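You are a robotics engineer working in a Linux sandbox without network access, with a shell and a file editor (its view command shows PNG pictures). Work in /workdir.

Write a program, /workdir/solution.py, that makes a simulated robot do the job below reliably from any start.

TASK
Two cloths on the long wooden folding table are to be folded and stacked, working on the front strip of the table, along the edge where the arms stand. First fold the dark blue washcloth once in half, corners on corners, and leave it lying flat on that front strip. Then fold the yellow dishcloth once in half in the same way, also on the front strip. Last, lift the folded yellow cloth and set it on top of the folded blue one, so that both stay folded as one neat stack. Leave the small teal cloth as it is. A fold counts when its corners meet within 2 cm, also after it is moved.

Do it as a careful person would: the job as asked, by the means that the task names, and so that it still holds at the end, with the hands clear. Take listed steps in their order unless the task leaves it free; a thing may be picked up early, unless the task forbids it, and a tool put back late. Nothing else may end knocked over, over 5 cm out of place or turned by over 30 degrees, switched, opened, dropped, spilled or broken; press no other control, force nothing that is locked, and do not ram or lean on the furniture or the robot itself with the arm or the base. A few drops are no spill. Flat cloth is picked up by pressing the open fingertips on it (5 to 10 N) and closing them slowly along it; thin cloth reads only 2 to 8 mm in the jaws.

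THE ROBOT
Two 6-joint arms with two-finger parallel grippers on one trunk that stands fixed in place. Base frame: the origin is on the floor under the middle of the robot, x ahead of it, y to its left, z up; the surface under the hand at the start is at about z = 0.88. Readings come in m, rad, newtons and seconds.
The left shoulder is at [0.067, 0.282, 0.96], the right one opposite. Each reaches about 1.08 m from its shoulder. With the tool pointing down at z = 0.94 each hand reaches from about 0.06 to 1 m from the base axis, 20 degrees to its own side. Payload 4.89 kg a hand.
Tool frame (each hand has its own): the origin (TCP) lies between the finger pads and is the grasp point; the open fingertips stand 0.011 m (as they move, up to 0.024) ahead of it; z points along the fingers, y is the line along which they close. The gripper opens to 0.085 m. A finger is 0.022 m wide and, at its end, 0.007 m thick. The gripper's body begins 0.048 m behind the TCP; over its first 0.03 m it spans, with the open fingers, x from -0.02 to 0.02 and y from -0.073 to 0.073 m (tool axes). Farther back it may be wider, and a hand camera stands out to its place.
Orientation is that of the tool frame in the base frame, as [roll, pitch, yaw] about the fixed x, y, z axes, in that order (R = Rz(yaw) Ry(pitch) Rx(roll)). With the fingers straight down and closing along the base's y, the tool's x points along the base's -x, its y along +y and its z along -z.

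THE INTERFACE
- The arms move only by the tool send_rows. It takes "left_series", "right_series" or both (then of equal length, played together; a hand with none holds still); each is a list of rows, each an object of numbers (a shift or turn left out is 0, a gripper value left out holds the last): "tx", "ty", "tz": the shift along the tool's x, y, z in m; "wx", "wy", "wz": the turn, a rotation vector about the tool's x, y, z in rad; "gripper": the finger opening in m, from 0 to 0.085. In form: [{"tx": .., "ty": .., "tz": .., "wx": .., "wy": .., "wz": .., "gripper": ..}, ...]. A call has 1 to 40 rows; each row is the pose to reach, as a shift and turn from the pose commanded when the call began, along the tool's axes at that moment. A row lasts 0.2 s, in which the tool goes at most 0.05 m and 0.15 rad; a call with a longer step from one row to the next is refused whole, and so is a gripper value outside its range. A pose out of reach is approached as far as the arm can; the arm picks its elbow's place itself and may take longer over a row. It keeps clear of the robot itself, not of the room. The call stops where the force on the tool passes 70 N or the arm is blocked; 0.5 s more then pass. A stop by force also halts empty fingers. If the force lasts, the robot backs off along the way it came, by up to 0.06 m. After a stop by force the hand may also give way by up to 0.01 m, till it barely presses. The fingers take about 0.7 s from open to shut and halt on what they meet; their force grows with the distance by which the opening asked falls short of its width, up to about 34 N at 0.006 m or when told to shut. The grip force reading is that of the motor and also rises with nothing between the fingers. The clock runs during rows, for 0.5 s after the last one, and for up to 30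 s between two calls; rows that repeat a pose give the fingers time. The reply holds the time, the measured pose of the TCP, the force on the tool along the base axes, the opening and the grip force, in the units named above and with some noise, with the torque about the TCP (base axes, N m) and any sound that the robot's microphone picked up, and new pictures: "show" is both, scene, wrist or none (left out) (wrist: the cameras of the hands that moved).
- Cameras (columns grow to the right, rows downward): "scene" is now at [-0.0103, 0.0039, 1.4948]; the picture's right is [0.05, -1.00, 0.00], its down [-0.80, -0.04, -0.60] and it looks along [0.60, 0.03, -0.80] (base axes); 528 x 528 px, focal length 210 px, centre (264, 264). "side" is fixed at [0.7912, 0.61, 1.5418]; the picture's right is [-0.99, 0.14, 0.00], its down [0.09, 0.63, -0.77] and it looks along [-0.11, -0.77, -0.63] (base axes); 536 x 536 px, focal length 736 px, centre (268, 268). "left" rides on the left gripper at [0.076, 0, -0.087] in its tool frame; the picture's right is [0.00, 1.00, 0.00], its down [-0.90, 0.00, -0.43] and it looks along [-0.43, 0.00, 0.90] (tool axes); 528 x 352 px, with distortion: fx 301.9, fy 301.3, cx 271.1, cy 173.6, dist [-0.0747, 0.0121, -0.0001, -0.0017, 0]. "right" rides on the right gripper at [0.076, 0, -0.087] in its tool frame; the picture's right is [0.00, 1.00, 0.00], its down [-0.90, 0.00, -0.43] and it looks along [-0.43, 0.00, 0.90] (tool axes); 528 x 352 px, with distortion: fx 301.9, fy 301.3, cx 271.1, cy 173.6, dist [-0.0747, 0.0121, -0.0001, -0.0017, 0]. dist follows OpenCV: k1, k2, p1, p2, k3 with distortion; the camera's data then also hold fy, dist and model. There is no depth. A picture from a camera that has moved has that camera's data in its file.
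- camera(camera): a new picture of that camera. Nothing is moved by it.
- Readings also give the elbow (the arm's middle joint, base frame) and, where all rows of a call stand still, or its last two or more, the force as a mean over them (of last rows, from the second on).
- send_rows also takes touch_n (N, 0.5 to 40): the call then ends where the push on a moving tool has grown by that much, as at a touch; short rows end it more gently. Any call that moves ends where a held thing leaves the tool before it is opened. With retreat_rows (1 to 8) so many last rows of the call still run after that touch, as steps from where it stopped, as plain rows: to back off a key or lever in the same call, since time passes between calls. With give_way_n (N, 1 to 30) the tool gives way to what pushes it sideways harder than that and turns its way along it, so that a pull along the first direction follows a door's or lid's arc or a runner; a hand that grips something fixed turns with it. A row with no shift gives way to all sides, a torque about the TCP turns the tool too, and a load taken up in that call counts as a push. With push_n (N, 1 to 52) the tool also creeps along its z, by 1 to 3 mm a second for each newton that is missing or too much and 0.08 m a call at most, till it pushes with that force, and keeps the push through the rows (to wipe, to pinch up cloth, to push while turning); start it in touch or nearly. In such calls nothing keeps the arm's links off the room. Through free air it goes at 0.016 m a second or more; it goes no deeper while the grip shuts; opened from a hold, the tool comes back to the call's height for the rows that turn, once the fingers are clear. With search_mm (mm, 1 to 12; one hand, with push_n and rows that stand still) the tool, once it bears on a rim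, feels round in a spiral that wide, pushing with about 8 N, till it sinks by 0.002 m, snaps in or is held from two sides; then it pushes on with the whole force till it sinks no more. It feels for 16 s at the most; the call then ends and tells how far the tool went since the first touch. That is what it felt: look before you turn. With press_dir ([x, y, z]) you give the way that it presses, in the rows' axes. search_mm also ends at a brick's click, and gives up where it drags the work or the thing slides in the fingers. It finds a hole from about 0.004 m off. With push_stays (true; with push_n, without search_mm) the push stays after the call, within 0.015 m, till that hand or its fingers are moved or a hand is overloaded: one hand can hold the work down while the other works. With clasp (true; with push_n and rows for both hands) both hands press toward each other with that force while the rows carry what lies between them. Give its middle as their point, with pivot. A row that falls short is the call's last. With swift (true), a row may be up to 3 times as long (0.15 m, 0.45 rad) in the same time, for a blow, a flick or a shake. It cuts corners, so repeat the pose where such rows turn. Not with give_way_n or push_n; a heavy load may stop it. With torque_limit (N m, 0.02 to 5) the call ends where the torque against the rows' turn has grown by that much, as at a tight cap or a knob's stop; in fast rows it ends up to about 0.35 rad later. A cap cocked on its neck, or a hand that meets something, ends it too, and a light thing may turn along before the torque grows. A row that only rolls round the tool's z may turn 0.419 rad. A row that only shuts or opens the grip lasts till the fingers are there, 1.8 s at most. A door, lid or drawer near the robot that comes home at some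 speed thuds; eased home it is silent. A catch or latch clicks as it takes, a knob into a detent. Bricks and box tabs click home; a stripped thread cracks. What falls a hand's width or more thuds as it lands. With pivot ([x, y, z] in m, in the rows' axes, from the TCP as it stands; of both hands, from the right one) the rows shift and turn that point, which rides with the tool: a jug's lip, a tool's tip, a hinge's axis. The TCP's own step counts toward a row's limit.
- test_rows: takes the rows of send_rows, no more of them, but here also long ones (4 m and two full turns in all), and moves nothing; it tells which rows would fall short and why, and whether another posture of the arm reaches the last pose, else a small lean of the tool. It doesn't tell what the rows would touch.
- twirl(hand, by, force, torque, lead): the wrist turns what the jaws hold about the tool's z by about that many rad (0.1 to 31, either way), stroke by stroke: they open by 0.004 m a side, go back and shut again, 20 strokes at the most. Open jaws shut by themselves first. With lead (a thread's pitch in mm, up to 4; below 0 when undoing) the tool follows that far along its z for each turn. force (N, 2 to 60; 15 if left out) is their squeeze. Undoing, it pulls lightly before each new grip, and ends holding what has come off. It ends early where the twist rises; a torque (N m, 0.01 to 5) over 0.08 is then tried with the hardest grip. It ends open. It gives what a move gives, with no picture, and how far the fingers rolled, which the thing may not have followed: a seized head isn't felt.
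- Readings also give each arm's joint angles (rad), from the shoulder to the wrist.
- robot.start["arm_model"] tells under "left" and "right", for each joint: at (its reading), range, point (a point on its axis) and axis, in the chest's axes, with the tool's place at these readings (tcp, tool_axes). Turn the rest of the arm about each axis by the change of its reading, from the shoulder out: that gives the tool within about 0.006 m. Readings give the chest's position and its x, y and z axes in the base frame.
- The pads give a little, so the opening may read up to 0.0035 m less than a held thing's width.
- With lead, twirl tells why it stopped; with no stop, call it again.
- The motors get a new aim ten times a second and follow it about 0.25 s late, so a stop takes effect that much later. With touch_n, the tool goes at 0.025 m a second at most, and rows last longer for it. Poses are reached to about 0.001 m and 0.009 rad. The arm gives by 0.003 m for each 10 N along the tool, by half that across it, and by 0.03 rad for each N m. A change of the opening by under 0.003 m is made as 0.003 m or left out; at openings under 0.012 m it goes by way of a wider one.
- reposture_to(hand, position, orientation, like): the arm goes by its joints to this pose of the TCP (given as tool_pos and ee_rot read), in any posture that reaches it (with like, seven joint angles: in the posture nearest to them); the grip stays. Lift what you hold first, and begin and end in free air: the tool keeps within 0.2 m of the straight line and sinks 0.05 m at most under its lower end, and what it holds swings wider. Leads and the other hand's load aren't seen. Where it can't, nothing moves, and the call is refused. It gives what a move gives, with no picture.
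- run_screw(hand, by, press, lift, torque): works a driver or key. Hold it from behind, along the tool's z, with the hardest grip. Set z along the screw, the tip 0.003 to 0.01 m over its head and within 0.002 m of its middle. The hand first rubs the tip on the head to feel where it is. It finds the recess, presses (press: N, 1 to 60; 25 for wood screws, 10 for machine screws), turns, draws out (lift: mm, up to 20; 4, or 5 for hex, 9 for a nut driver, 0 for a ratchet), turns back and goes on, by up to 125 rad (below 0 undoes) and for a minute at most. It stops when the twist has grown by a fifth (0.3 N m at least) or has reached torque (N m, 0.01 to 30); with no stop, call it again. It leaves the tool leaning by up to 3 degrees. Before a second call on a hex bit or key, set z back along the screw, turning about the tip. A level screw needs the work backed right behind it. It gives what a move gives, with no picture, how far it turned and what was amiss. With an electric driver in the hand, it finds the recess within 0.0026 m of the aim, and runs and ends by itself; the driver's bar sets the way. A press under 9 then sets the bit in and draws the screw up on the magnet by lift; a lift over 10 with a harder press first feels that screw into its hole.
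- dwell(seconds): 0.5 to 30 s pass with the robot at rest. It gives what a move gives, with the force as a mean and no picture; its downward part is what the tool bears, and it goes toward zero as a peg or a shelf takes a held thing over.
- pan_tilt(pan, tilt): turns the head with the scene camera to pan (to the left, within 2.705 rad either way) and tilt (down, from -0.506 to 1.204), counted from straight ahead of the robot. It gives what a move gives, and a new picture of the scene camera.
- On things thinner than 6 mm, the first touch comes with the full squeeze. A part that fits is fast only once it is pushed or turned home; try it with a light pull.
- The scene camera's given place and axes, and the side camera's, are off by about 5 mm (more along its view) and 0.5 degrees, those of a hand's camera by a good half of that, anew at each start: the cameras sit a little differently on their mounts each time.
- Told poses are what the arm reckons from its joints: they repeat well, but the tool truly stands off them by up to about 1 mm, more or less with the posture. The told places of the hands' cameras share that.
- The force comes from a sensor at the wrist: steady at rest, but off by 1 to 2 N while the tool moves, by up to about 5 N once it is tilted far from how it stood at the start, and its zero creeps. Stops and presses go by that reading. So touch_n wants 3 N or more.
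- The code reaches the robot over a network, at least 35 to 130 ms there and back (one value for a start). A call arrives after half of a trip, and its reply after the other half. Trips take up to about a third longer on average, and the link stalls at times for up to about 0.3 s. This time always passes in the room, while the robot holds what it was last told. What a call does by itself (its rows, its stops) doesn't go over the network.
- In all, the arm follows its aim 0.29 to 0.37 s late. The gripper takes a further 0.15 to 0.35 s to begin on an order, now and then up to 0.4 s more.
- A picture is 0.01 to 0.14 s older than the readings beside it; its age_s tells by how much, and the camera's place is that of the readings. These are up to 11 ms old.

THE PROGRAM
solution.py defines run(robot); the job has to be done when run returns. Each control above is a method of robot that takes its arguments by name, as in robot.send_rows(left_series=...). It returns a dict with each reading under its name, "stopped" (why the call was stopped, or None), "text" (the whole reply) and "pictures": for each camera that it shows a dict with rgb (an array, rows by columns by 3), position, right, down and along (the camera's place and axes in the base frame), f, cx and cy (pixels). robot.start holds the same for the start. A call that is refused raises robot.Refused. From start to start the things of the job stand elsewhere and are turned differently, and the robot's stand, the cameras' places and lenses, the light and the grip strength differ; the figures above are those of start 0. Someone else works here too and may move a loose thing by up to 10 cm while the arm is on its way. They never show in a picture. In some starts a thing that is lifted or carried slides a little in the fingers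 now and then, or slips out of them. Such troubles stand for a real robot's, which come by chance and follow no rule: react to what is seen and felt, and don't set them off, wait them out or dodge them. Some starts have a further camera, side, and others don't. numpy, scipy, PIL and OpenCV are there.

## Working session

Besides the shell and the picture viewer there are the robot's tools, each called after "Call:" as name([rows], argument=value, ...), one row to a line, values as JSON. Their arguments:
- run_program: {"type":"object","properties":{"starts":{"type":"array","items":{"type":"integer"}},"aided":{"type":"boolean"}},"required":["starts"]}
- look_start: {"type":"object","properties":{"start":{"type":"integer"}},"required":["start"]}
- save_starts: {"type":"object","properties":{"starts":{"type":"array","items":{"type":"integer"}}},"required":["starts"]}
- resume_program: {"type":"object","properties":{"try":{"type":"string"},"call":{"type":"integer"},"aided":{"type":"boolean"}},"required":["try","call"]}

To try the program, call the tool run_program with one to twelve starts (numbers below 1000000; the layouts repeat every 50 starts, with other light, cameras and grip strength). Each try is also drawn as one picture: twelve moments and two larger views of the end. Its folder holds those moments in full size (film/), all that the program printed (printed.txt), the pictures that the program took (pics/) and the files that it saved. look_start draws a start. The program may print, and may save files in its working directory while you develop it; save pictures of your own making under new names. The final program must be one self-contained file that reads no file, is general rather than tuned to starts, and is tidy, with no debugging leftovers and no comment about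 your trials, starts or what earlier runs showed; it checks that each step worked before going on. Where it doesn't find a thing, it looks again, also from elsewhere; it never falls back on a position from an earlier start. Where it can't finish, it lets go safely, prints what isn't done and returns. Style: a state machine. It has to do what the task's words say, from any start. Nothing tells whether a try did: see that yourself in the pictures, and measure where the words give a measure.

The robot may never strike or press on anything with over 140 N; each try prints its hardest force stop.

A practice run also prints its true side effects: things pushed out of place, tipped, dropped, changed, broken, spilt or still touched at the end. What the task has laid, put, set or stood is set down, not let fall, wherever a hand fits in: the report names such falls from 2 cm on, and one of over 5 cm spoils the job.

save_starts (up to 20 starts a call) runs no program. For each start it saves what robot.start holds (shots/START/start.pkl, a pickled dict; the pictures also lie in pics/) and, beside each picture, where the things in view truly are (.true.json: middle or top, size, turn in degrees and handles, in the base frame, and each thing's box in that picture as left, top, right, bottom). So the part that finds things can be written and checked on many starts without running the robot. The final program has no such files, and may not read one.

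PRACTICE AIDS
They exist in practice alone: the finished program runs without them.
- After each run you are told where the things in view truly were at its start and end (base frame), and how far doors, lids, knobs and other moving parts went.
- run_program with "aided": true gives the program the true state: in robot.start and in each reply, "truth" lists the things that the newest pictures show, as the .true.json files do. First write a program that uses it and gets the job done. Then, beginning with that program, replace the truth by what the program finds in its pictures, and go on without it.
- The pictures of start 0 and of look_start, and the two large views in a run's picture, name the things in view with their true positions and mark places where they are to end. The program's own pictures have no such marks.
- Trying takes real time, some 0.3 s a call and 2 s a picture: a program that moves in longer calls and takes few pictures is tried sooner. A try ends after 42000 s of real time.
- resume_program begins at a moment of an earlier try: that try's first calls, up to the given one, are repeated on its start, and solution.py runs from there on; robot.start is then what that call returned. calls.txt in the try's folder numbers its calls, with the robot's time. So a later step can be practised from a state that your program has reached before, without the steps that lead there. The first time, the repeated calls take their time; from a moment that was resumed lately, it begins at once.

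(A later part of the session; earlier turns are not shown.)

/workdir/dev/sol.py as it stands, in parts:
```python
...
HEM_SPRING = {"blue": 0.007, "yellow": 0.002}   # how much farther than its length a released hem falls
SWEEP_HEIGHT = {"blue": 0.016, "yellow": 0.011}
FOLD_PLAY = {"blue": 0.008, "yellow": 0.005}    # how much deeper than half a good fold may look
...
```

Call:
run_program(starts=[50,51,52,53,54,55,56,57], aided=true)

```text
start 50: the program ran to its end; ended at 114 s after 76 calls; force stops 0; side effects: none; picture: runs/012_start50/film.png
truly, at the start (base frame, m): blue washcloth middle [0.528, 0.038, 0.883], its own corners [[0.421, 0.135, 0.883], [0.429, -0.063, 0.883], [0.628, -0.055, 0.884], [0.62, 0.142, 0.884]], 100% lying open; folding table front top [0.495, 0.04, 0.88], turned -90.0 degrees; yellow dishcloth middle [0.528, -0.262, 0.881], its own corners [[0.434, -0.168, 0.881], [0.421, -0.336, 0.881], [0.617, -0.352, 0.883], [0.631, -0.185, 0.881]], 100% lying open; kitchen scale tare button middle [0.664, -0.385, 0.899], slid to -0.0 (shut 0.0, open 0.002); kitchen scale middle [0.75, -0.33, 0.889], turned -90.0 degrees; stain brush middle [0.625, 0.24, 0.897], turned -80.0 degrees; sponge middle [0.625, 0.37, 0.896]; clothes peg leg middle [0.933, -0.301, 0.889], turned to -0.0 degrees (shut 0.0, open 22.0); clothes peg middle [0.935, -0.29, 0.889], turned 0.0 degrees; clothes peg leg middle [0.933, -0.267, 0.889], turned to -0.0 degrees (shut 0.0, open 22.0); clothes peg middle [0.935, -0.256, 0.889], turned 0.0 degrees; clothes peg leg middle [0.933, -0.233, 0.889], turned to -0.0 degrees (shut 0.0, open 22.0); peg tray middle [0.935, -0.245, 0.892], turned -90.0 degrees; clothes peg middle [0.935, -0.222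, 0.889], turned 0.0 degrees; sock drawer middle [0.597, -0.18, 0.75], slid to -0.0 (shut 0.0, open 0.336); clothes peg leg middle [0.933, -0.199, 0.889], turned to -0.0 degrees (shut 0.0, open 22.0)
truly, at the end (base frame, m): blue washcloth middle [0.476, 0.036, 0.886], its own corners [[0.427, 0.135, 0.883], [0.429, -0.062, 0.883], [0.43, -0.058, 0.895], [0.432, 0.137, 0.891]], 54% lying open; folding table front top [0.495, 0.04, 0.88], turned -90.0 degrees; yellow dishcloth middle [0.478, 0.034, 0.896], its own corners [[0.435, 0.118, 0.895], [0.44, -0.05, 0.893], [0.431, -0.043, 0.901], [0.446, 0.121, 0.904]], 46% lying open; stain brush middle [0.625, 0.24, 0.897], turned -80.0 degrees; sponge middle [0.625, 0.37, 0.896]; kitchen scale middle [0.75, -0.33, 0.889], turned -90.0 degrees; brass door key middle [0.785, 0.245, 0.881], turned -70.0 degrees; dosing cup middle [0.735, 0.41, 0.91], turned -90.0 degrees; sock drawer middle [0.597, -0.18, 0.75], slid to -0.0 (shut 0.0, open 0.336); stain kit drawer middle [0.597, 0.26, 0.75], slid to 0.0 (shut 0.0, open 0.336)
truly, parts that move: kitchen scale tare button slides from 0 (shut) to 2 (open) mm: -0 at the start, -0 to -0 on the way, -0 at the end; clothes peg leg turns from 0 (shut) to 22 (open) degrees: -0 at the start, -0 to -0 on the way, -0 at the end; clothes peg leg turns from 0 (shut) to 22 (open) degrees: -0 at the start, -0 to -0 on the way, -0 at the end; clothes peg leg turns from 0 (shut) to 22 (open) degrees: -0 at the start, -0 to -0 on the way, -0 at the end; sock drawer slides from 0 (shut) to 336 (open) mm: -0 at the start, -0 to -0 on the way, -0 at the end; clothes peg leg turns from 0 (shut) to 22 (open) degrees: -0 at the start, -0 to -0 on the way, -0 at the end; stain kit drawer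 slides from 0 (shut) to 336 (open) mm: 0 at the start, 0 to 0 on the way, 0 at the end; clothes peg leg turns from 0 (shut) to 22 (open) degrees: -0 at the start, -0 to -0 on the way, -0 at the end

start 51: the program ran to its end; ended at 112 s after 74 calls; force stops 0; side effects: none; picture: runs/012_start51/film.png
truly, at the start (base frame, m): blue washcloth middle [0.578, 0.088, 0.883], its own corners [[0.471, 0.185, 0.883], [0.479, -0.013, 0.883], [0.678, -0.005, 0.884], [0.67, 0.192, 0.884]], 100% lying open; folding table front top [0.545, 0.09, 0.88], turned -90.0 degrees; yellow dishcloth middle [0.578, -0.212, 0.881], its own corners [[0.484, -0.118, 0.881], [0.471, -0.286, 0.881], [0.667, -0.302, 0.883], [0.681, -0.135, 0.881]], 100% lying open; stain brush middle [0.586, 0.29, 0.897], turned -80.0 degrees; sponge middle [0.586, 0.42, 0.896]; dosing cup middle [0.696, 0.46, 0.91], turned -90.0 degrees; brass door key middle [0.835, 0.295, 0.881], turned -70.0 degrees; kitchen scale tare button middle [0.714, -0.335, 0.899], slid to -0.0 (shut 0.0, open 0.002); stain kit drawer middle [0.647, 0.31, 0.75], slid to 0.0 (shut 0.0, open 0.336); kitchen scale middle [0.8, -0.28, 0.889], turned -90.0 degrees; sock drawer middle [0.647, -0.13, 0.75], slid to -0.0 (shut 0.0, open 0.336)
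truly, at the end (base frame, m): blue washcloth middle [0.523, 0.087, 0.886], its own corners [[0.474, 0.186, 0.883], [0.481, -0.011, 0.883], [0.477, -0.011, 0.893], [0.472, 0.186, 0.894]], 55% lying open; folding table front top [0.545, 0.09, 0.88], turned -90.0 degrees; yellow dishcloth middle [0.522, 0.09, 0.895], its own corners [[0.48, 0.176, 0.893], [0.482, 0.008, 0.894], [0.49, 0.008, 0.905], [0.486, 0.172, 0.903]], 47% lying open; stain brush middle [0.586, 0.29, 0.897], turned -80.0 degrees; kitchen scale tare button middle [0.714, -0.335, 0.899], slid to -0.0 (shut 0.0, open 0.002); sponge middle [0.586, 0.42, 0.896]; kitchen scale middle [0.8, -0.28, 0.889], turned -90.0 degrees; dosing cup middle [0.696, 0.46, 0.91], turned -90.0 degrees; brass door key middle [0.835, 0.295, 0.881], turned -70.0 degrees; sock drawer middle [0.647, -0.13, 0.75], slid to -0.0 (shut 0.0, open 0.336); stain kit drawer middle [0.647, 0.31, 0.75], slid to 0.0 (shut 0.0, open 0.336)
truly, parts that move: kitchen scale tare button slides from 0 (shut) to 2 (open) mm: -0 at the start, -0 to -0 on the way, -0 at the end; stain kit drawer slides from 0 (shut) to 336 (open) mm: 0 at the start, 0 to 0 on the way, 0 at the end; sock drawer slides from 0 (shut) to 336 (open) mm: -0 at the start, -0 to -0 on the way, -0 at the end; clothes peg leg turns from 0 (shut) to 22 (open) degrees: -0 at the start, -0 to -0 on the way, -0 at the end; clothes peg leg turns from 0 (shut) to 22 (open) degrees: -0 at the start, -0 to -0 on the way, -0 at the end; clothes peg leg turns from 0 (shut) to 22 (open) degrees: -0 at the start, -0 to -0 on the way, -0 at the end; spare pacs drawer slides from 0 (shut) to 336 (open) mm: 0 at the start, 0 to 0 on the way, 0 at the end; clothes peg leg turns from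 0 (shut) to 22 (open) degrees: -0 at the start, -0 to -0 on the way, -0 at the end

start 52: the program ran to its end; ended at 117 s after 76 calls; force stops 0; side effects: none; picture: runs/012_start52/film.png
truly, at the start (base frame, m): blue washcloth middle [0.628, 0.088, 0.883], its own corners [[0.521, 0.185, 0.883], [0.529, -0.013, 0.883], [0.728, -0.005, 0.884], [0.72, 0.192, 0.884]], 100% lying open; folding table front top [0.595, 0.09, 0.88], turned -90.0 degrees; yellow dishcloth middle [0.628, -0.212, 0.881], its own corners [[0.534, -0.118, 0.881], [0.521, -0.286, 0.881], [0.717, -0.302, 0.883], [0.731, -0.135, 0.881]], 100% lying open; stain brush middle [0.625, 0.29, 0.897], turned -80.0 degrees; sponge middle [0.625, 0.42, 0.896]; dosing cup middle [0.735, 0.46, 0.91], turned -90.0 degrees; kitchen scale middle [0.85, -0.28, 0.889], turned -90.0 degrees; sock drawer middle [0.697, -0.13, 0.75], slid to -0.0 (shut 0.0, open 0.336)
truly, at the end (base frame, m): blue washcloth middle [0.573, 0.087, 0.886], its own corners [[0.525, 0.185, 0.883], [0.532, -0.012, 0.883], [0.527, -0.01, 0.894], [0.524, 0.187, 0.89]], 54% lying open; folding table front top [0.595, 0.09, 0.88], turned -90.0 degrees; yellow dishcloth middle [0.572, 0.086, 0.895], its own corners [[0.522, 0.169, 0.894], [0.533, 0.001, 0.895], [0.542, 0.004, 0.903], [0.536, 0.169, 0.904]], 47% lying open; stain brush middle [0.625, 0.29, 0.897], turned -80.0 degrees; sponge middle [0.625, 0.42, 0.896]; kitchen scale tare button middle [0.764, -0.335, 0.899], slid to -0.0 (shut 0.0, open 0.002); dosing cup middle [0.735, 0.46, 0.91], turned -90.0 degrees; kitchen scale middle [0.85, -0.28, 0.889], turned -90.0 degrees; stain kit drawer middle [0.697, 0.31, 0.75], slid to 0.0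 (shut 0.0, open 0.336); sock drawer middle [0.697, -0.13, 0.75], slid to -0.0 (shut 0.0, open 0.336); brass door key middle [0.885, 0.295, 0.881], turned -70.0 degrees
truly, parts that move: sock drawer slides from 0 (shut) to 336 (open) mm: -0 at the start, -0 to -0 on the way, -0 at the end; stain kit drawer slides from 0 (shut) to 336 (open) mm: 0 at the start, 0 to 0 on the way, 0 at the end; clothes peg leg turns from 0 (shut) to 22 (open) degrees: -0 at the start, -0 to -0 on the way, -0 at the end; clothes peg leg turns from 0 (shut) to 22 (open) degrees: -0 at the start, -0 to -0 on the way, -0 at the end; clothes peg leg turns from 0 (shut) to 22 (open) degrees: -0 at the start, -0 to -0 on the way, -0 at the end; clothes peg leg turns from 0 (shut) to 22 (open) degrees: -0 at the start, -0 to -0 on the way, -0 at the end; spare pacs drawer slides from 0 (shut) to 336 (open) mm: 0 at the start, 0 to 0 on the way, 0 at the end; kitchen scale tare button slides from 0 (shut) to 2 (open) mm: -0 at the start, -0 to -0 on the way, -0 at the end

start 53: the program ran to its end; ended at 111 s after 73 calls; force stops 0; side effects: none; picture: runs/012_start53/film.png
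truly, at the start (base frame, m): blue washcloth middle [0.578, 0.038, 0.883], its own corners [[0.471, 0.135, 0.883], [0.479, -0.063, 0.883], [0.678, -0.055, 0.884], [0.67, 0.142, 0.884]], 100% lying open; folding table front top [0.545, 0.04, 0.88], turned -90.0 degrees; yellow dishcloth middle [0.578, -0.262, 0.881], its own corners [[0.484, -0.168, 0.881], [0.471, -0.336, 0.881], [0.667, -0.352, 0.883], [0.681, -0.185, 0.881]], 100% lying open; kitchen scale tare button middle [0.714, -0.385, 0.899], slid to -0.0 (shut 0.0, open 0.002); stain brush middle [0.577, 0.24, 0.897], turned -80.0 degrees; sponge middle [0.577, 0.37, 0.896]; kitchen scale middle [0.8, -0.33, 0.889], turned -90.0 degrees; dosing cup middle [0.687, 0.41, 0.91], turned -90.0 degrees; sock drawer middle [0.647, -0.18, 0.75], slid to -0.0 (shut 0.0, open 0.336); brass door key middle [0.835, 0.245, 0.881], turned -70.0 degrees; stain kit drawer middle [0.647, 0.26, 0.75], slid to 0.0 (shut 0.0, open 0.336); hand crank washer lid middle [0.891, -0.62, 1.056], turned to -0.0 degrees (shut 0.0, open 105.0); clothes peg leg middle [0.983, -0.301, 0.889], turned to -0.0 degrees (shut 0.0, open 22.0); hand washer crank middle [0.9, -0.635, 1.001], turned to -0.0 degrees (shut 0.0, open 360.0); clothes peg middle [0.985, -0.29, 0.889], turned 0.0 degrees; clothes peg leg middle [0.983, -0.267, 0.889], turned to -0.0 degrees (shut 0.0, open 22.0)
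truly, at the end (base frame, m): blue washcloth middle [0.522, 0.036, 0.886], its own corners [[0.474, 0.134, 0.883], [0.483, -0.063, 0.883], [0.474, -0.06, 0.893], [0.471, 0.136, 0.894]], 56% lying open; folding table front top [0.545, 0.04, 0.88], turned -90.0 degrees; yellow dishcloth middle [0.518, 0.035, 0.896], its own corners [[0.467, 0.113, 0.895], [0.487, -0.054, 0.893], [0.485, -0.043, 0.9], [0.483, 0.121, 0.903]], 45% lying open; stain brush middle [0.577, 0.24, 0.897], turned -80.0 degrees; sponge middle [0.577, 0.37, 0.896]; dosing cup middle [0.687, 0.41, 0.91], turned -90.0 degrees; kitchen scale tare button middle [0.714, -0.385, 0.899], slid to -0.0 (shut 0.0, open 0.002); kitchen scale middle [0.8, -0.33, 0.889], turned -90.0 degrees; brass door key middle [0.835, 0.245, 0.881], turned -70.0 degrees; sock drawer middle [0.647, -0.18, 0.75], slid to -0.0 (shut 0.0, open 0.336); stain kit drawer middle [0.647, 0.26, 0.75], slid to 0.0 (shut 0.0, open 0.336)
truly, parts that move: kitchen scale tare button slides from 0 (shut) to 2 (open) mm: -0 at the start, -0 to -0 on the way, -0 at the end; sock drawer slides from 0 (shut) to 336 (open) mm: -0 at the start, -0 to -0 on the way, -0 at the end; stain kit drawer slides from 0 (shut) to 336 (open) mm: 0 at the start, 0 to 0 on the way, 0 at the end; hand crank washer lid turns from 0 (shut) to 105 (open) degrees: -0 at the start, -0 to -0 on the way, -0 at the end; clothes peg leg turns from 0 (shut) to 22 (open) degrees: -0 at the start, -0 to -0 on the way, -0 at the end; hand washer crank turns from 0 (shut) to 360 (open) degrees: -0 at the start, -0 to -0 on the way, -0 at the end; clothes peg leg turns from 0 (shut) to 22 (open) degrees: -0 at the start, -0 to -0 on the way, -0 at the end; clothes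 peg leg turns from 0 (shut) to 22 (open) degrees: -0 at the start, -0 to -0 on the way, -0 at the end

start 54: the program ran to its end; ended at 107 s after 73 calls; force stops 0; side effects: none; picture: runs/012_start54/film.png
truly, at the start (base frame, m): blue washcloth middle [0.628, 0.088, 0.883], its own corners [[0.521, 0.185, 0.883], [0.529, -0.013, 0.883], [0.728, -0.005, 0.884], [0.72, 0.192, 0.884]], 100% lying open; folding table front top [0.595, 0.09, 0.88], turned -90.0 degrees; yellow dishcloth middle [0.628, -0.212, 0.881], its own corners [[0.534, -0.118, 0.881], [0.521, -0.286, 0.881], [0.717, -0.302, 0.883], [0.731, -0.135, 0.881]], 100% lying open; stain brush middle [0.659, 0.29, 0.897], turned -80.0 degrees; kitchen scale tare button middle [0.764, -0.335, 0.899], slid to -0.0 (shut 0.0, open 0.002); sponge middle [0.659, 0.42, 0.896]; kitchen scale middle [0.85, -0.28, 0.889], turned -90.0 degrees; dosing cup middle [0.769, 0.46, 0.91], turned -90.0 degrees; sock drawer middle [0.697, -0.13, 0.75], slid to -0.0 (shut 0.0, open 0.336); brass door key middle [0.885, 0.295, 0.881], turned -70.0 degrees; stain kit drawer middle [0.697, 0.31, 0.75], slid to 0.0 (shut 0.0, open 0.336)
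truly, at the end (base frame, m): blue washcloth middle [0.575, 0.085, 0.886], its own corners [[0.527, 0.185, 0.883], [0.528, -0.012, 0.883], [0.53, -0.01, 0.895], [0.532, 0.186, 0.891]], 54% lying open; folding table front top [0.595, 0.09, 0.88], turned -90.0 degrees; yellow dishcloth middle [0.577, 0.084, 0.895], its own corners [[0.538, 0.168, 0.894], [0.544, 0.0, 0.893], [0.538, 0.003, 0.904], [0.534, 0.167, 0.902]], 48% lying open; stain brush middle [0.659, 0.29, 0.897], turned -80.0 degrees; sponge middle [0.659, 0.42, 0.896]; kitchen scale tare button middle [0.764, -0.335, 0.899], slid to -0.0 (shut 0.0, open 0.002); kitchen scale middle [0.85, -0.28, 0.889], turned -90.0 degrees; dosing cup middle [0.769, 0.46, 0.91], turned -90.0 degrees; sock drawer middle [0.697, -0.13, 0.75], slid to -0.0 (shut 0.0, open 0.336); stain kit drawer middle [0.697, 0.31, 0.75], slid to 0.0 (shut 0.0, open 0.336); brass door key middle [0.885, 0.295, 0.881], turned -70.0 degrees
truly, parts that move: kitchen scale tare button slides from 0 (shut) to 2 (open) mm: -0 at the start, -0 to -0 on the way, -0 at the end; sock drawer slides from 0 (shut) to 336 (open) mm: -0 at the start, -0 to -0 on the way, -0 at the end; stain kit drawer slides from 0 (shut) to 336 (open) mm: 0 at the start, 0 to 0 on the way, 0 at the end; clothes peg leg turns from 0 (shut) to 22 (open) degrees: -0 at the start, -0 to -0 on the way, -0 at the end; clothes peg leg turns from 0 (shut) to 22 (open) degrees: -0 at the start, -0 to -0 on the way, -0 at the end; clothes peg leg turns from 0 (shut) to 22 (open) degrees: -0 at the start, -0 to -0 on the way, -0 at the end; spare pacs drawer slides from 0 (shut) to 336 (open) mm: 0 at the start, 0 to 0 on the way, 0 at the end; clothes peg leg turns from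 0 (shut) to 22 (open) degrees: -0 at the start, -0 to -0 on the way, -0 at the end

start 55: the program ran to its end; ended at 112 s after 74 calls; force stops 0; side effects: none; picture: runs/012_start55/film.png
truly, at the start (base frame, m): blue washcloth middle [0.578, 0.038, 0.883], its own corners [[0.471, 0.135, 0.883], [0.479, -0.063, 0.883], [0.678, -0.055, 0.884], [0.67, 0.142, 0.884]], 100% lying open; folding table front top [0.545, 0.04, 0.88], turned -90.0 degrees; yellow dishcloth middle [0.578, -0.262, 0.881], its own corners [[0.484, -0.168, 0.881], [0.471, -0.336, 0.881], [0.667, -0.352, 0.883], [0.681, -0.185, 0.881]], 100% lying open; stain brush middle [0.672, 0.24, 0.897], turned -80.0 degrees; sponge middle [0.672, 0.37, 0.896]; dosing cup middle [0.782, 0.41, 0.91], turned -90.0 degrees; kitchen scale tare button middle [0.714, -0.385, 0.899], slid to -0.0 (shut 0.0, open 0.002); brass door key middle [0.835, 0.245, 0.881], turned -70.0 degrees; kitchen scale middle [0.8, -0.33, 0.889], turned -90.0 degrees; sock drawer middle [0.647, -0.18, 0.75], slid to -0.0 (shut 0.0, open 0.336); stain kit drawer middle [0.647, 0.26, 0.75], slid to 0.0 (shut 0.0, open 0.336); teal baby washcloth middle [0.749, 0.577, 0.883], its own corners [[0.677, 0.649, 0.884], [0.679, 0.511, 0.883], [0.816, 0.508, 0.885], [0.815, 0.646, 0.883]], 100% lying open
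truly, at the end (base frame, m): blue washcloth middle [0.523, 0.037, 0.886], its own corners [[0.473, 0.135, 0.883], [0.482, -0.062, 0.883], [0.478, -0.06, 0.894], [0.474, 0.136, 0.891]], 53% lying open; folding table front top [0.545, 0.04, 0.88], turned -90.0 degrees; yellow dishcloth middle [0.522, 0.037, 0.895], its own corners [[0.475, 0.12, 0.892], [0.485, -0.047, 0.894], [0.487, -0.043, 0.903], [0.485, 0.122, 0.904]], 46% lying open; stain brush middle [0.672, 0.24, 0.897], turned -80.0 degrees; sponge middle [0.672, 0.37, 0.896]; kitchen scale tare button middle [0.714, -0.385, 0.899], slid to -0.0 (shut 0.0, open 0.002); kitchen scale middle [0.8, -0.33, 0.889], turned -90.0 degrees; dosing cup middle [0.782, 0.41, 0.91], turned -90.0 degrees; brass door key middle [0.835, 0.245, 0.881], turned -70.0 degrees; sock drawer middle [0.647, -0.18, 0.75], slid to -0.0 (shut 0.0, open 0.336); stain kit drawer middle [0.647, 0.26, 0.75], slid to 0.0 (shut 0.0, open 0.336)
truly, parts that move: kitchen scale tare button slides from 0 (shut) to 2 (open) mm: -0 at the start, -0 to -0 on the way, -0 at the end; sock drawer slides from 0 (shut) to 336 (open) mm: -0 at the start, -0 to -0 on the way, -0 at the end; stain kit drawer slides from 0 (shut) to 336 (open) mm: 0 at the start, 0 to 0 on the way, 0 at the end; clothes peg leg turns from 0 (shut) to 22 (open) degrees: -0 at the start, -0 to -0 on the way, -0 at the end; clothes peg leg turns from 0 (shut) to 22 (open) degrees: -0 at the start, -0 to -0 on the way, -0 at the end; clothes peg leg turns from 0 (shut) to 22 (open) degrees: -0 at the start, -0 to -0 on the way, -0 at the end; spare pacs drawer slides from 0 (shut) to 336 (open) mm: 0 at the start, 0 to 0 on the way, 0 at the end; hand crank washer lid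 turns from 0 (shut) to 105 (open) degrees: -0 at the start, -0 to -0 on the way, -0 at the end

start 56: the program ran to its end; ended at 111 s after 74 calls; force stops 0; side effects: none; picture: runs/012_start56/film.png
truly, at the start (base frame, m): blue washcloth middle [0.578, 0.038, 0.883], its own corners [[0.471, 0.135, 0.883], [0.479, -0.063, 0.883], [0.678, -0.055, 0.884], [0.67, 0.142, 0.884]], 100% lying open; folding table front top [0.545, 0.04, 0.88], turned -90.0 degrees; yellow dishcloth middle [0.578, -0.262, 0.881], its own corners [[0.484, -0.168, 0.881], [0.471, -0.336, 0.881], [0.667, -0.352, 0.883], [0.681, -0.185, 0.881]], 100% lying open; stain brush middle [0.609, 0.24, 0.897], turned -80.0 degrees; sponge middle [0.609, 0.37, 0.896]; dosing cup middle [0.719, 0.41, 0.91], turned -90.0 degrees; kitchen scale tare button middle [0.714, -0.385, 0.899], slid to -0.0 (shut 0.0, open 0.002); brass door key middle [0.835, 0.245, 0.881], turned -70.0 degrees; sock drawer middle [0.647, -0.18, 0.75], slid to -0.0 (shut 0.0, open 0.336); kitchen scale middle [0.8, -0.33, 0.889], turned -90.0 degrees; stain kit drawer middle [0.647, 0.26, 0.75], slid to 0.0 (shut 0.0, open 0.336); teal baby washcloth middle [0.749, 0.577, 0.883], its own corners [[0.677, 0.649, 0.884], [0.679, 0.511, 0.883], [0.816, 0.508, 0.885], [0.815, 0.646, 0.883]], 100% lying open
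truly, at the end (base frame, m): blue washcloth middle [0.523, 0.037, 0.886], its own corners [[0.474, 0.135, 0.883], [0.482, -0.062, 0.883], [0.477, -0.06, 0.894], [0.473, 0.136, 0.895]], 55% lying open; folding table front top [0.545, 0.04, 0.88], turned -90.0 degrees; yellow dishcloth middle [0.521, 0.039, 0.895], its own corners [[0.487, 0.131, 0.893], [0.467, -0.035, 0.894], [0.483, -0.044, 0.903], [0.487, 0.121, 0.902]], 48% lying open; stain brush middle [0.609, 0.24, 0.897], turned -80.0 degrees; sponge middle [0.609, 0.37, 0.896]; kitchen scale tare button middle [0.714, -0.385, 0.899], slid to -0.0 (shut 0.0, open 0.002); dosing cup middle [0.719, 0.41, 0.91], turned -90.0 degrees; kitchen scale middle [0.8, -0.33, 0.889], turned -90.0 degrees; brass door key middle [0.835, 0.245, 0.881], turned -70.0 degrees; sock drawer middle [0.647, -0.18, 0.75], slid to -0.0 (shut 0.0, open 0.336); stain kit drawer middle [0.647, 0.26, 0.75], slid to 0.0 (shut 0.0, open 0.336)
truly, parts that move: kitchen scale tare button slides from 0 (shut) to 2 (open) mm: -0 at the start, -0 to -0 on the way, -0 at the end; sock drawer slides from 0 (shut) to 336 (open) mm: -0 at the start, -0 to -0 on the way, -0 at the end; stain kit drawer slides from 0 (shut) to 336 (open) mm: 0 at the start, 0 to 0 on the way, 0 at the end; clothes peg leg turns from 0 (shut) to 22 (open) degrees: -0 at the start, -0 to -0 on the way, -0 at the end; clothes peg leg turns from 0 (shut) to 22 (open) degrees: -0 at the start, -0 to -0 on the way, -0 at the end; clothes peg leg turns from 0 (shut) to 22 (open) degrees: -0 at the start, -0 to -0 on the way, -0 at the end; spare pacs drawer slides from 0 (shut) to 336 (open) mm: 0 at the start, 0 to 0 on the way, 0 at the end; hand crank washer lid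 turns from 0 (shut) to 105 (open) degrees: -0 at the start, -0 to -0 on the way, -0 at the end

start 57: the program ran to its end; ended at 115 s after 75 calls; force stops 0; side effects: none; picture: runs/012_start57/film.png
truly, at the start (base frame, m): blue washcloth middle [0.628, -0.012, 0.883], its own corners [[0.521, 0.085, 0.883], [0.529, -0.113, 0.883], [0.728, -0.105, 0.884], [0.72, 0.092, 0.884]], 100% lying open; folding table front top [0.595, -0.01, 0.88], turned -90.0 degrees; yellow dishcloth middle [0.628, -0.312, 0.881], its own corners [[0.534, -0.218, 0.881], [0.521, -0.386, 0.881], [0.717, -0.402, 0.883], [0.731, -0.235, 0.881]], 100% lying open; kitchen scale tare button middle [0.764, -0.435, 0.899], slid to -0.0 (shut 0.0, open 0.002); sock drawer middle [0.697, -0.23, 0.75], slid to -0.0 (shut 0.0, open 0.336); kitchen scale middle [0.85, -0.38, 0.889], turned -90.0 degrees; stain brush middle [0.812, 0.19, 0.897], turned -80.0 degrees; sponge middle [0.812, 0.32, 0.896]; stain kit drawer middle [0.697, 0.21, 0.75], slid to 0.0 (shut 0.0, open 0.336); brass door key middle [0.885, 0.195, 0.881], turned -70.0 degrees
truly, at the end (base frame, m): blue washcloth middle [0.572, -0.014, 0.886], its own corners [[0.523, 0.084, 0.883], [0.531, -0.113, 0.883], [0.527, -0.109, 0.895], [0.523, 0.086, 0.891]], 54% lying open; folding table front top [0.595, -0.01, 0.88], turned -90.0 degrees; yellow dishcloth middle [0.57, -0.015, 0.896], its own corners [[0.527, 0.067, 0.893], [0.537, -0.1, 0.893], [0.537, -0.095, 0.902], [0.531, 0.068, 0.904]], 44% lying open; stain brush middle [0.812, 0.19, 0.897], turned -80.0 degrees; sponge middle [0.812, 0.32, 0.896]; kitchen scale tare button middle [0.764, -0.435, 0.899], slid to -0.0 (shut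 0.0, open 0.002); sock drawer middle [0.697, -0.23, 0.75], slid to -0.0 (shut 0.0, open 0.336); stain kit drawer middle [0.697, 0.21, 0.75], slid to 0.0 (shut 0.0, open 0.336); kitchen scale middle [0.85, -0.38, 0.889], turned -90.0 degrees; brass door key middle [0.885, 0.195, 0.881], turned -70.0 degrees
truly, parts that move: kitchen scale tare button slides from 0 (shut) to 2 (open) mm: -0 at the start, -0 to -0 on the way, -0 at the end; sock drawer slides from 0 (shut) to 336 (open) mm: -0 at the start, -0 to -0 on the way, -0 at the end; stain kit drawer slides from 0 (shut) to 336 (open) mm: 0 at the start, 0 to 0 on the way, 0 at the end; clothes peg leg turns from 0 (shut) to 22 (open) degrees: -0 at the start, -0 to -0 on the way, -0 at the end; clothes peg leg turns from 0 (shut) to 22 (open) degrees: -0 at the start, -0 to -0 on the way, -0 at the end; clothes peg leg turns from 0 (shut) to 22 (open) degrees: -0 at the start, -0 to -0 on the way, -0 at the end; spare pacs drawer slides from 0 (shut) to 336 (open) mm: 0 at the start, 0 to 0 on the way, 0 at the end
```

```bash
cd /workdir/dev; python3 rep.py 012 | sed 's/CREASE/C/g; s/SWEEP_HEIGHT/SW/'
```

```text
012_start50 {'id': 3, 'SW': {'blue': 0.016, 'yellow': 0.013}, 'C': 0.03, 'C_FORCE': 9.5} off [1.8, 0.2] 
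    inspect blue D [98, 96] W [192, 198] fill 0.924 area 0.52 gap [[5, 2, 8], [2, 4, 13]] [10. 14.] top 0.896
    inspect yell D [91, 96] W [167, 172] fill 0.914 area 0.523 gap [[4, 2, 11], [-10, 7, 8]] [12. 15.] top 0.893
    check_stack yell D [82, 80] W [166, 167] fill 0.9 area 0.451 gap [[11, 3, 9], [-9, 7, 8]] [15. 14.] top 0.912
     surve inspe fold:3.5/5.1>3.1/3.1 inspe surve slide surve inspe fold:3.1/2.3>2.3/2.3 inspe surve inspe grasp:4.3/5.9>3.1/3.1 stack:3.1/2.7>3.1/2.7 check
012_start51 {'id': 14, 'SW': {'blue': 0, 'yellow': 0.013}, 'C': 0.026, 'C_FORCE': 7.0} off [-1.0, 1.6] 
    inspect blue D [97, 100] W [197, 204] fill 0.922 area 0.531 gap [[-1, 0, 13], [-2, 0, 13]] [13. 13.] top 0.896
    inspect yell D [92, 94] W [172, 177] fill 0.906 area 0.526 gap [[1, 0, 9], [-1, 4, 8]] [9. 9.] top 0.892
    check_stack yell D [76, 83] W [172, 174] fill 0.888 area 0.453 gap [[6, -4, 10], [8, 0, 11]] [12. 14.] top 0.909
     surve inspe fold:4.0/5.3>3.5/4.8 inspe surve slide surve inspe fold:2.0/2.0>2.0/2.0 inspe surve inspe grasp:4.0/5.9>4.0/2.4 stack:4.0/2.4>3.5/2.4 check
012_start52 {'id': 6, 'SW': {'blue': 0.016, 'yellow': 0.013}, 'C': 0.026, 'C_FORCE': 7.0} off [0.8, -1.2] 
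    inspect blue D [98, 98] W [196, 204] fill 0.934 area 0.531 gap [[-1, 2, 7], [-4, 3, 13]] [ 7. 14.] top 0.896
    inspect yell D [95, 89] W [172, 177] fill 0.916 area 0.512 gap [[12, -2, 11], [6, 3, 10]] [16. 12.] top 0.892
    check_stack yell D [86, 80] W [171, 176] fill 0.923 area 0.458 gap [[14, 0, 10], [9, 3, 8]] [17. 12.] top 0.91
     surve inspe fold:2.9/3.5>2.9/3.5 inspe surve slide surve inspe fold:1.9/1.9>1.9/1.9 inspe surve inspe grasp:3.5/6.4>3.5/2.9 stack:3.5/2.9>3.5/2.9 check
012_start53 {'id': 3, 'SW': {'blue': 0, 'yellow': 0.013}, 'C': 0.03, 'C_FORCE': 9.5} off [2.2, 1.2] 
    inspect blue D [100, 101] W [189, 196] fill 0.934 area 0.536 gap [[-3, 2, 12], [-9, 3, 11]] [13. 15.] top 0.895
    inspect yell D [93, 93] W [165, 169] fill 0.915 area 0.508 gap [[11, 4, 10], [-2, 8, 8]] [15. 11.] top 0.895
    check_stack yell D [88, 77] W [165, 161] fill 0.913 area 0.444 gap [[16, 8, 8], [-2, 11, 7]] [20. 13.] top 0.913
     surve inspe fold:5.1/5.4>4.8/3.7 inspe surve slide surve inspe fold:2.0/2.4>2.0/2.4 inspe surve inspe grasp:5.1/6.5>2.4/2.7 stack:2.4/2.7>2.4/2.7 check
012_start54 {'id': 0, 'SW': {'blue': 0, 'yellow': 0.011}, 'C': 0.026, 'C_FORCE': 7.0} off [0.0, 0.8] 
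    inspect blue D [96, 97] W [195, 201] fill 0.927 area 0.524 gap [[5, 1, 8], [2, 2, 13]] [ 9. 13.] top 0.896
    inspect yell D [89, 96] W [170, 175] fill 0.9 area 0.523 gap [[0, 0, 9], [-9, 5, 9]] [ 9. 14.] top 0.893
    check_stack yell D [84, 83] W [169, 173] fill 0.889 area 0.477 gap [[-4, -1, 8], [-6, 3, 11]] [ 9. 13.] top 0.911
     surve inspe fold:4.7/5.2>2.3/4.7 inspe surve slide surve inspe fold:2.1/2.9>2.1/2.9 inspe surve inspe grasp:2.9/3.1>2.9/3.1 stack:2.9/3.1>2.9/3.1 check
012_start55 {'id': 16, 'SW': {'blue': 0, 'yellow': 0.011}, 'C': 0.03, 'C_FORCE': 9.5} off [3.8, 0.2] 
    inspect blue D [96, 99] W [192, 200] fill 0.934 area 0.529 gap [[1, 1, 8], [-4, 2, 12]] [ 8. 13.] top 0.895
    inspect yell D [92, 93] W [169, 175] fill 0.917 area 0.521 gap [[6, 0, 11], [2, 3, 10]] [13. 11.] top 0.892
    check_stack yell D [82, 80] W [168, 171] fill 0.909 area 0.452 gap [[10, 2, 12], [2, 4, 9]] [16. 10.] top 0.909
     surve inspe fold:3.2/5.1>2.9/5.1 inspe surve slide surve inspe fold:3.8/1.9>1.9/1.9 inspe surve inspe grasp:4.5/3.5>3.8/3.2 stack:3.8/3.2>3.5/3.2 check
012_start56 {'id': 16, 'SW': {'blue': 0, 'yellow': 0.013}, 'C': 0.026, 'C_FORCE': 7.0} off [-0.2, 2.2] 
    inspect blue D [98, 100] W [193, 200] fill 0.936 area 0.53 gap [[1, 1, 12], [-5, 2, 13]] [12. 14.] top 0.896
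    inspect yell D [90, 97] W [167, 172] fill 0.914 area 0.523 gap [[3, 1, 10], [-10, 5, 6]] [10. 13.] top 0.893
    check_stack yell D [78, 96] W [168, 172] fill 0.881 area 0.469 gap [[0, -10, 9], [16, -9, 9]] [13. 20.] top 0.91
     surve inspe fold:5.3/4.1>4.8/4.1 inspe surve slide surve inspe fold:3.1/1.7>1.9/1.7 inspe surve inspe grasp:3.6/2.9>3.6/2.4 stack:3.6/2.4>3.1/2.4 check
012_start57 {'id': 18, 'SW': {'blue': 0, 'yellow': 0.013}, 'C': 0.03, 'C_FORCE': 9.5} off [2.4, 0.2] 
    inspect blue D [96, 100] W [188, 196] fill 0.919 area 0.528 gap [[0, 2, 8], [-4, 4, 13]] [ 8. 14.] top 0.896
    inspect yell D [89, 93] W [165, 171] fill 0.891 area 0.523 gap [[4, 1, 10], [0, 4, 9]] [11. 10.] top 0.892
    check_stack yell D [75, 79] W [163, 165] fill 0.864 area 0.439 gap [[4, 1, 11], [0, 5, 9]] [12. 10.] top 0.914
     surve inspe fold:2.9/4.5>2.4/4.0 inspe surve slide surve inspe fold:1.9/1.9>1.9/1.9 inspe surve inspe grasp:4.0/6.7>3.5/6.4 stack:3.5/6.1>3.5/2.9 check
```

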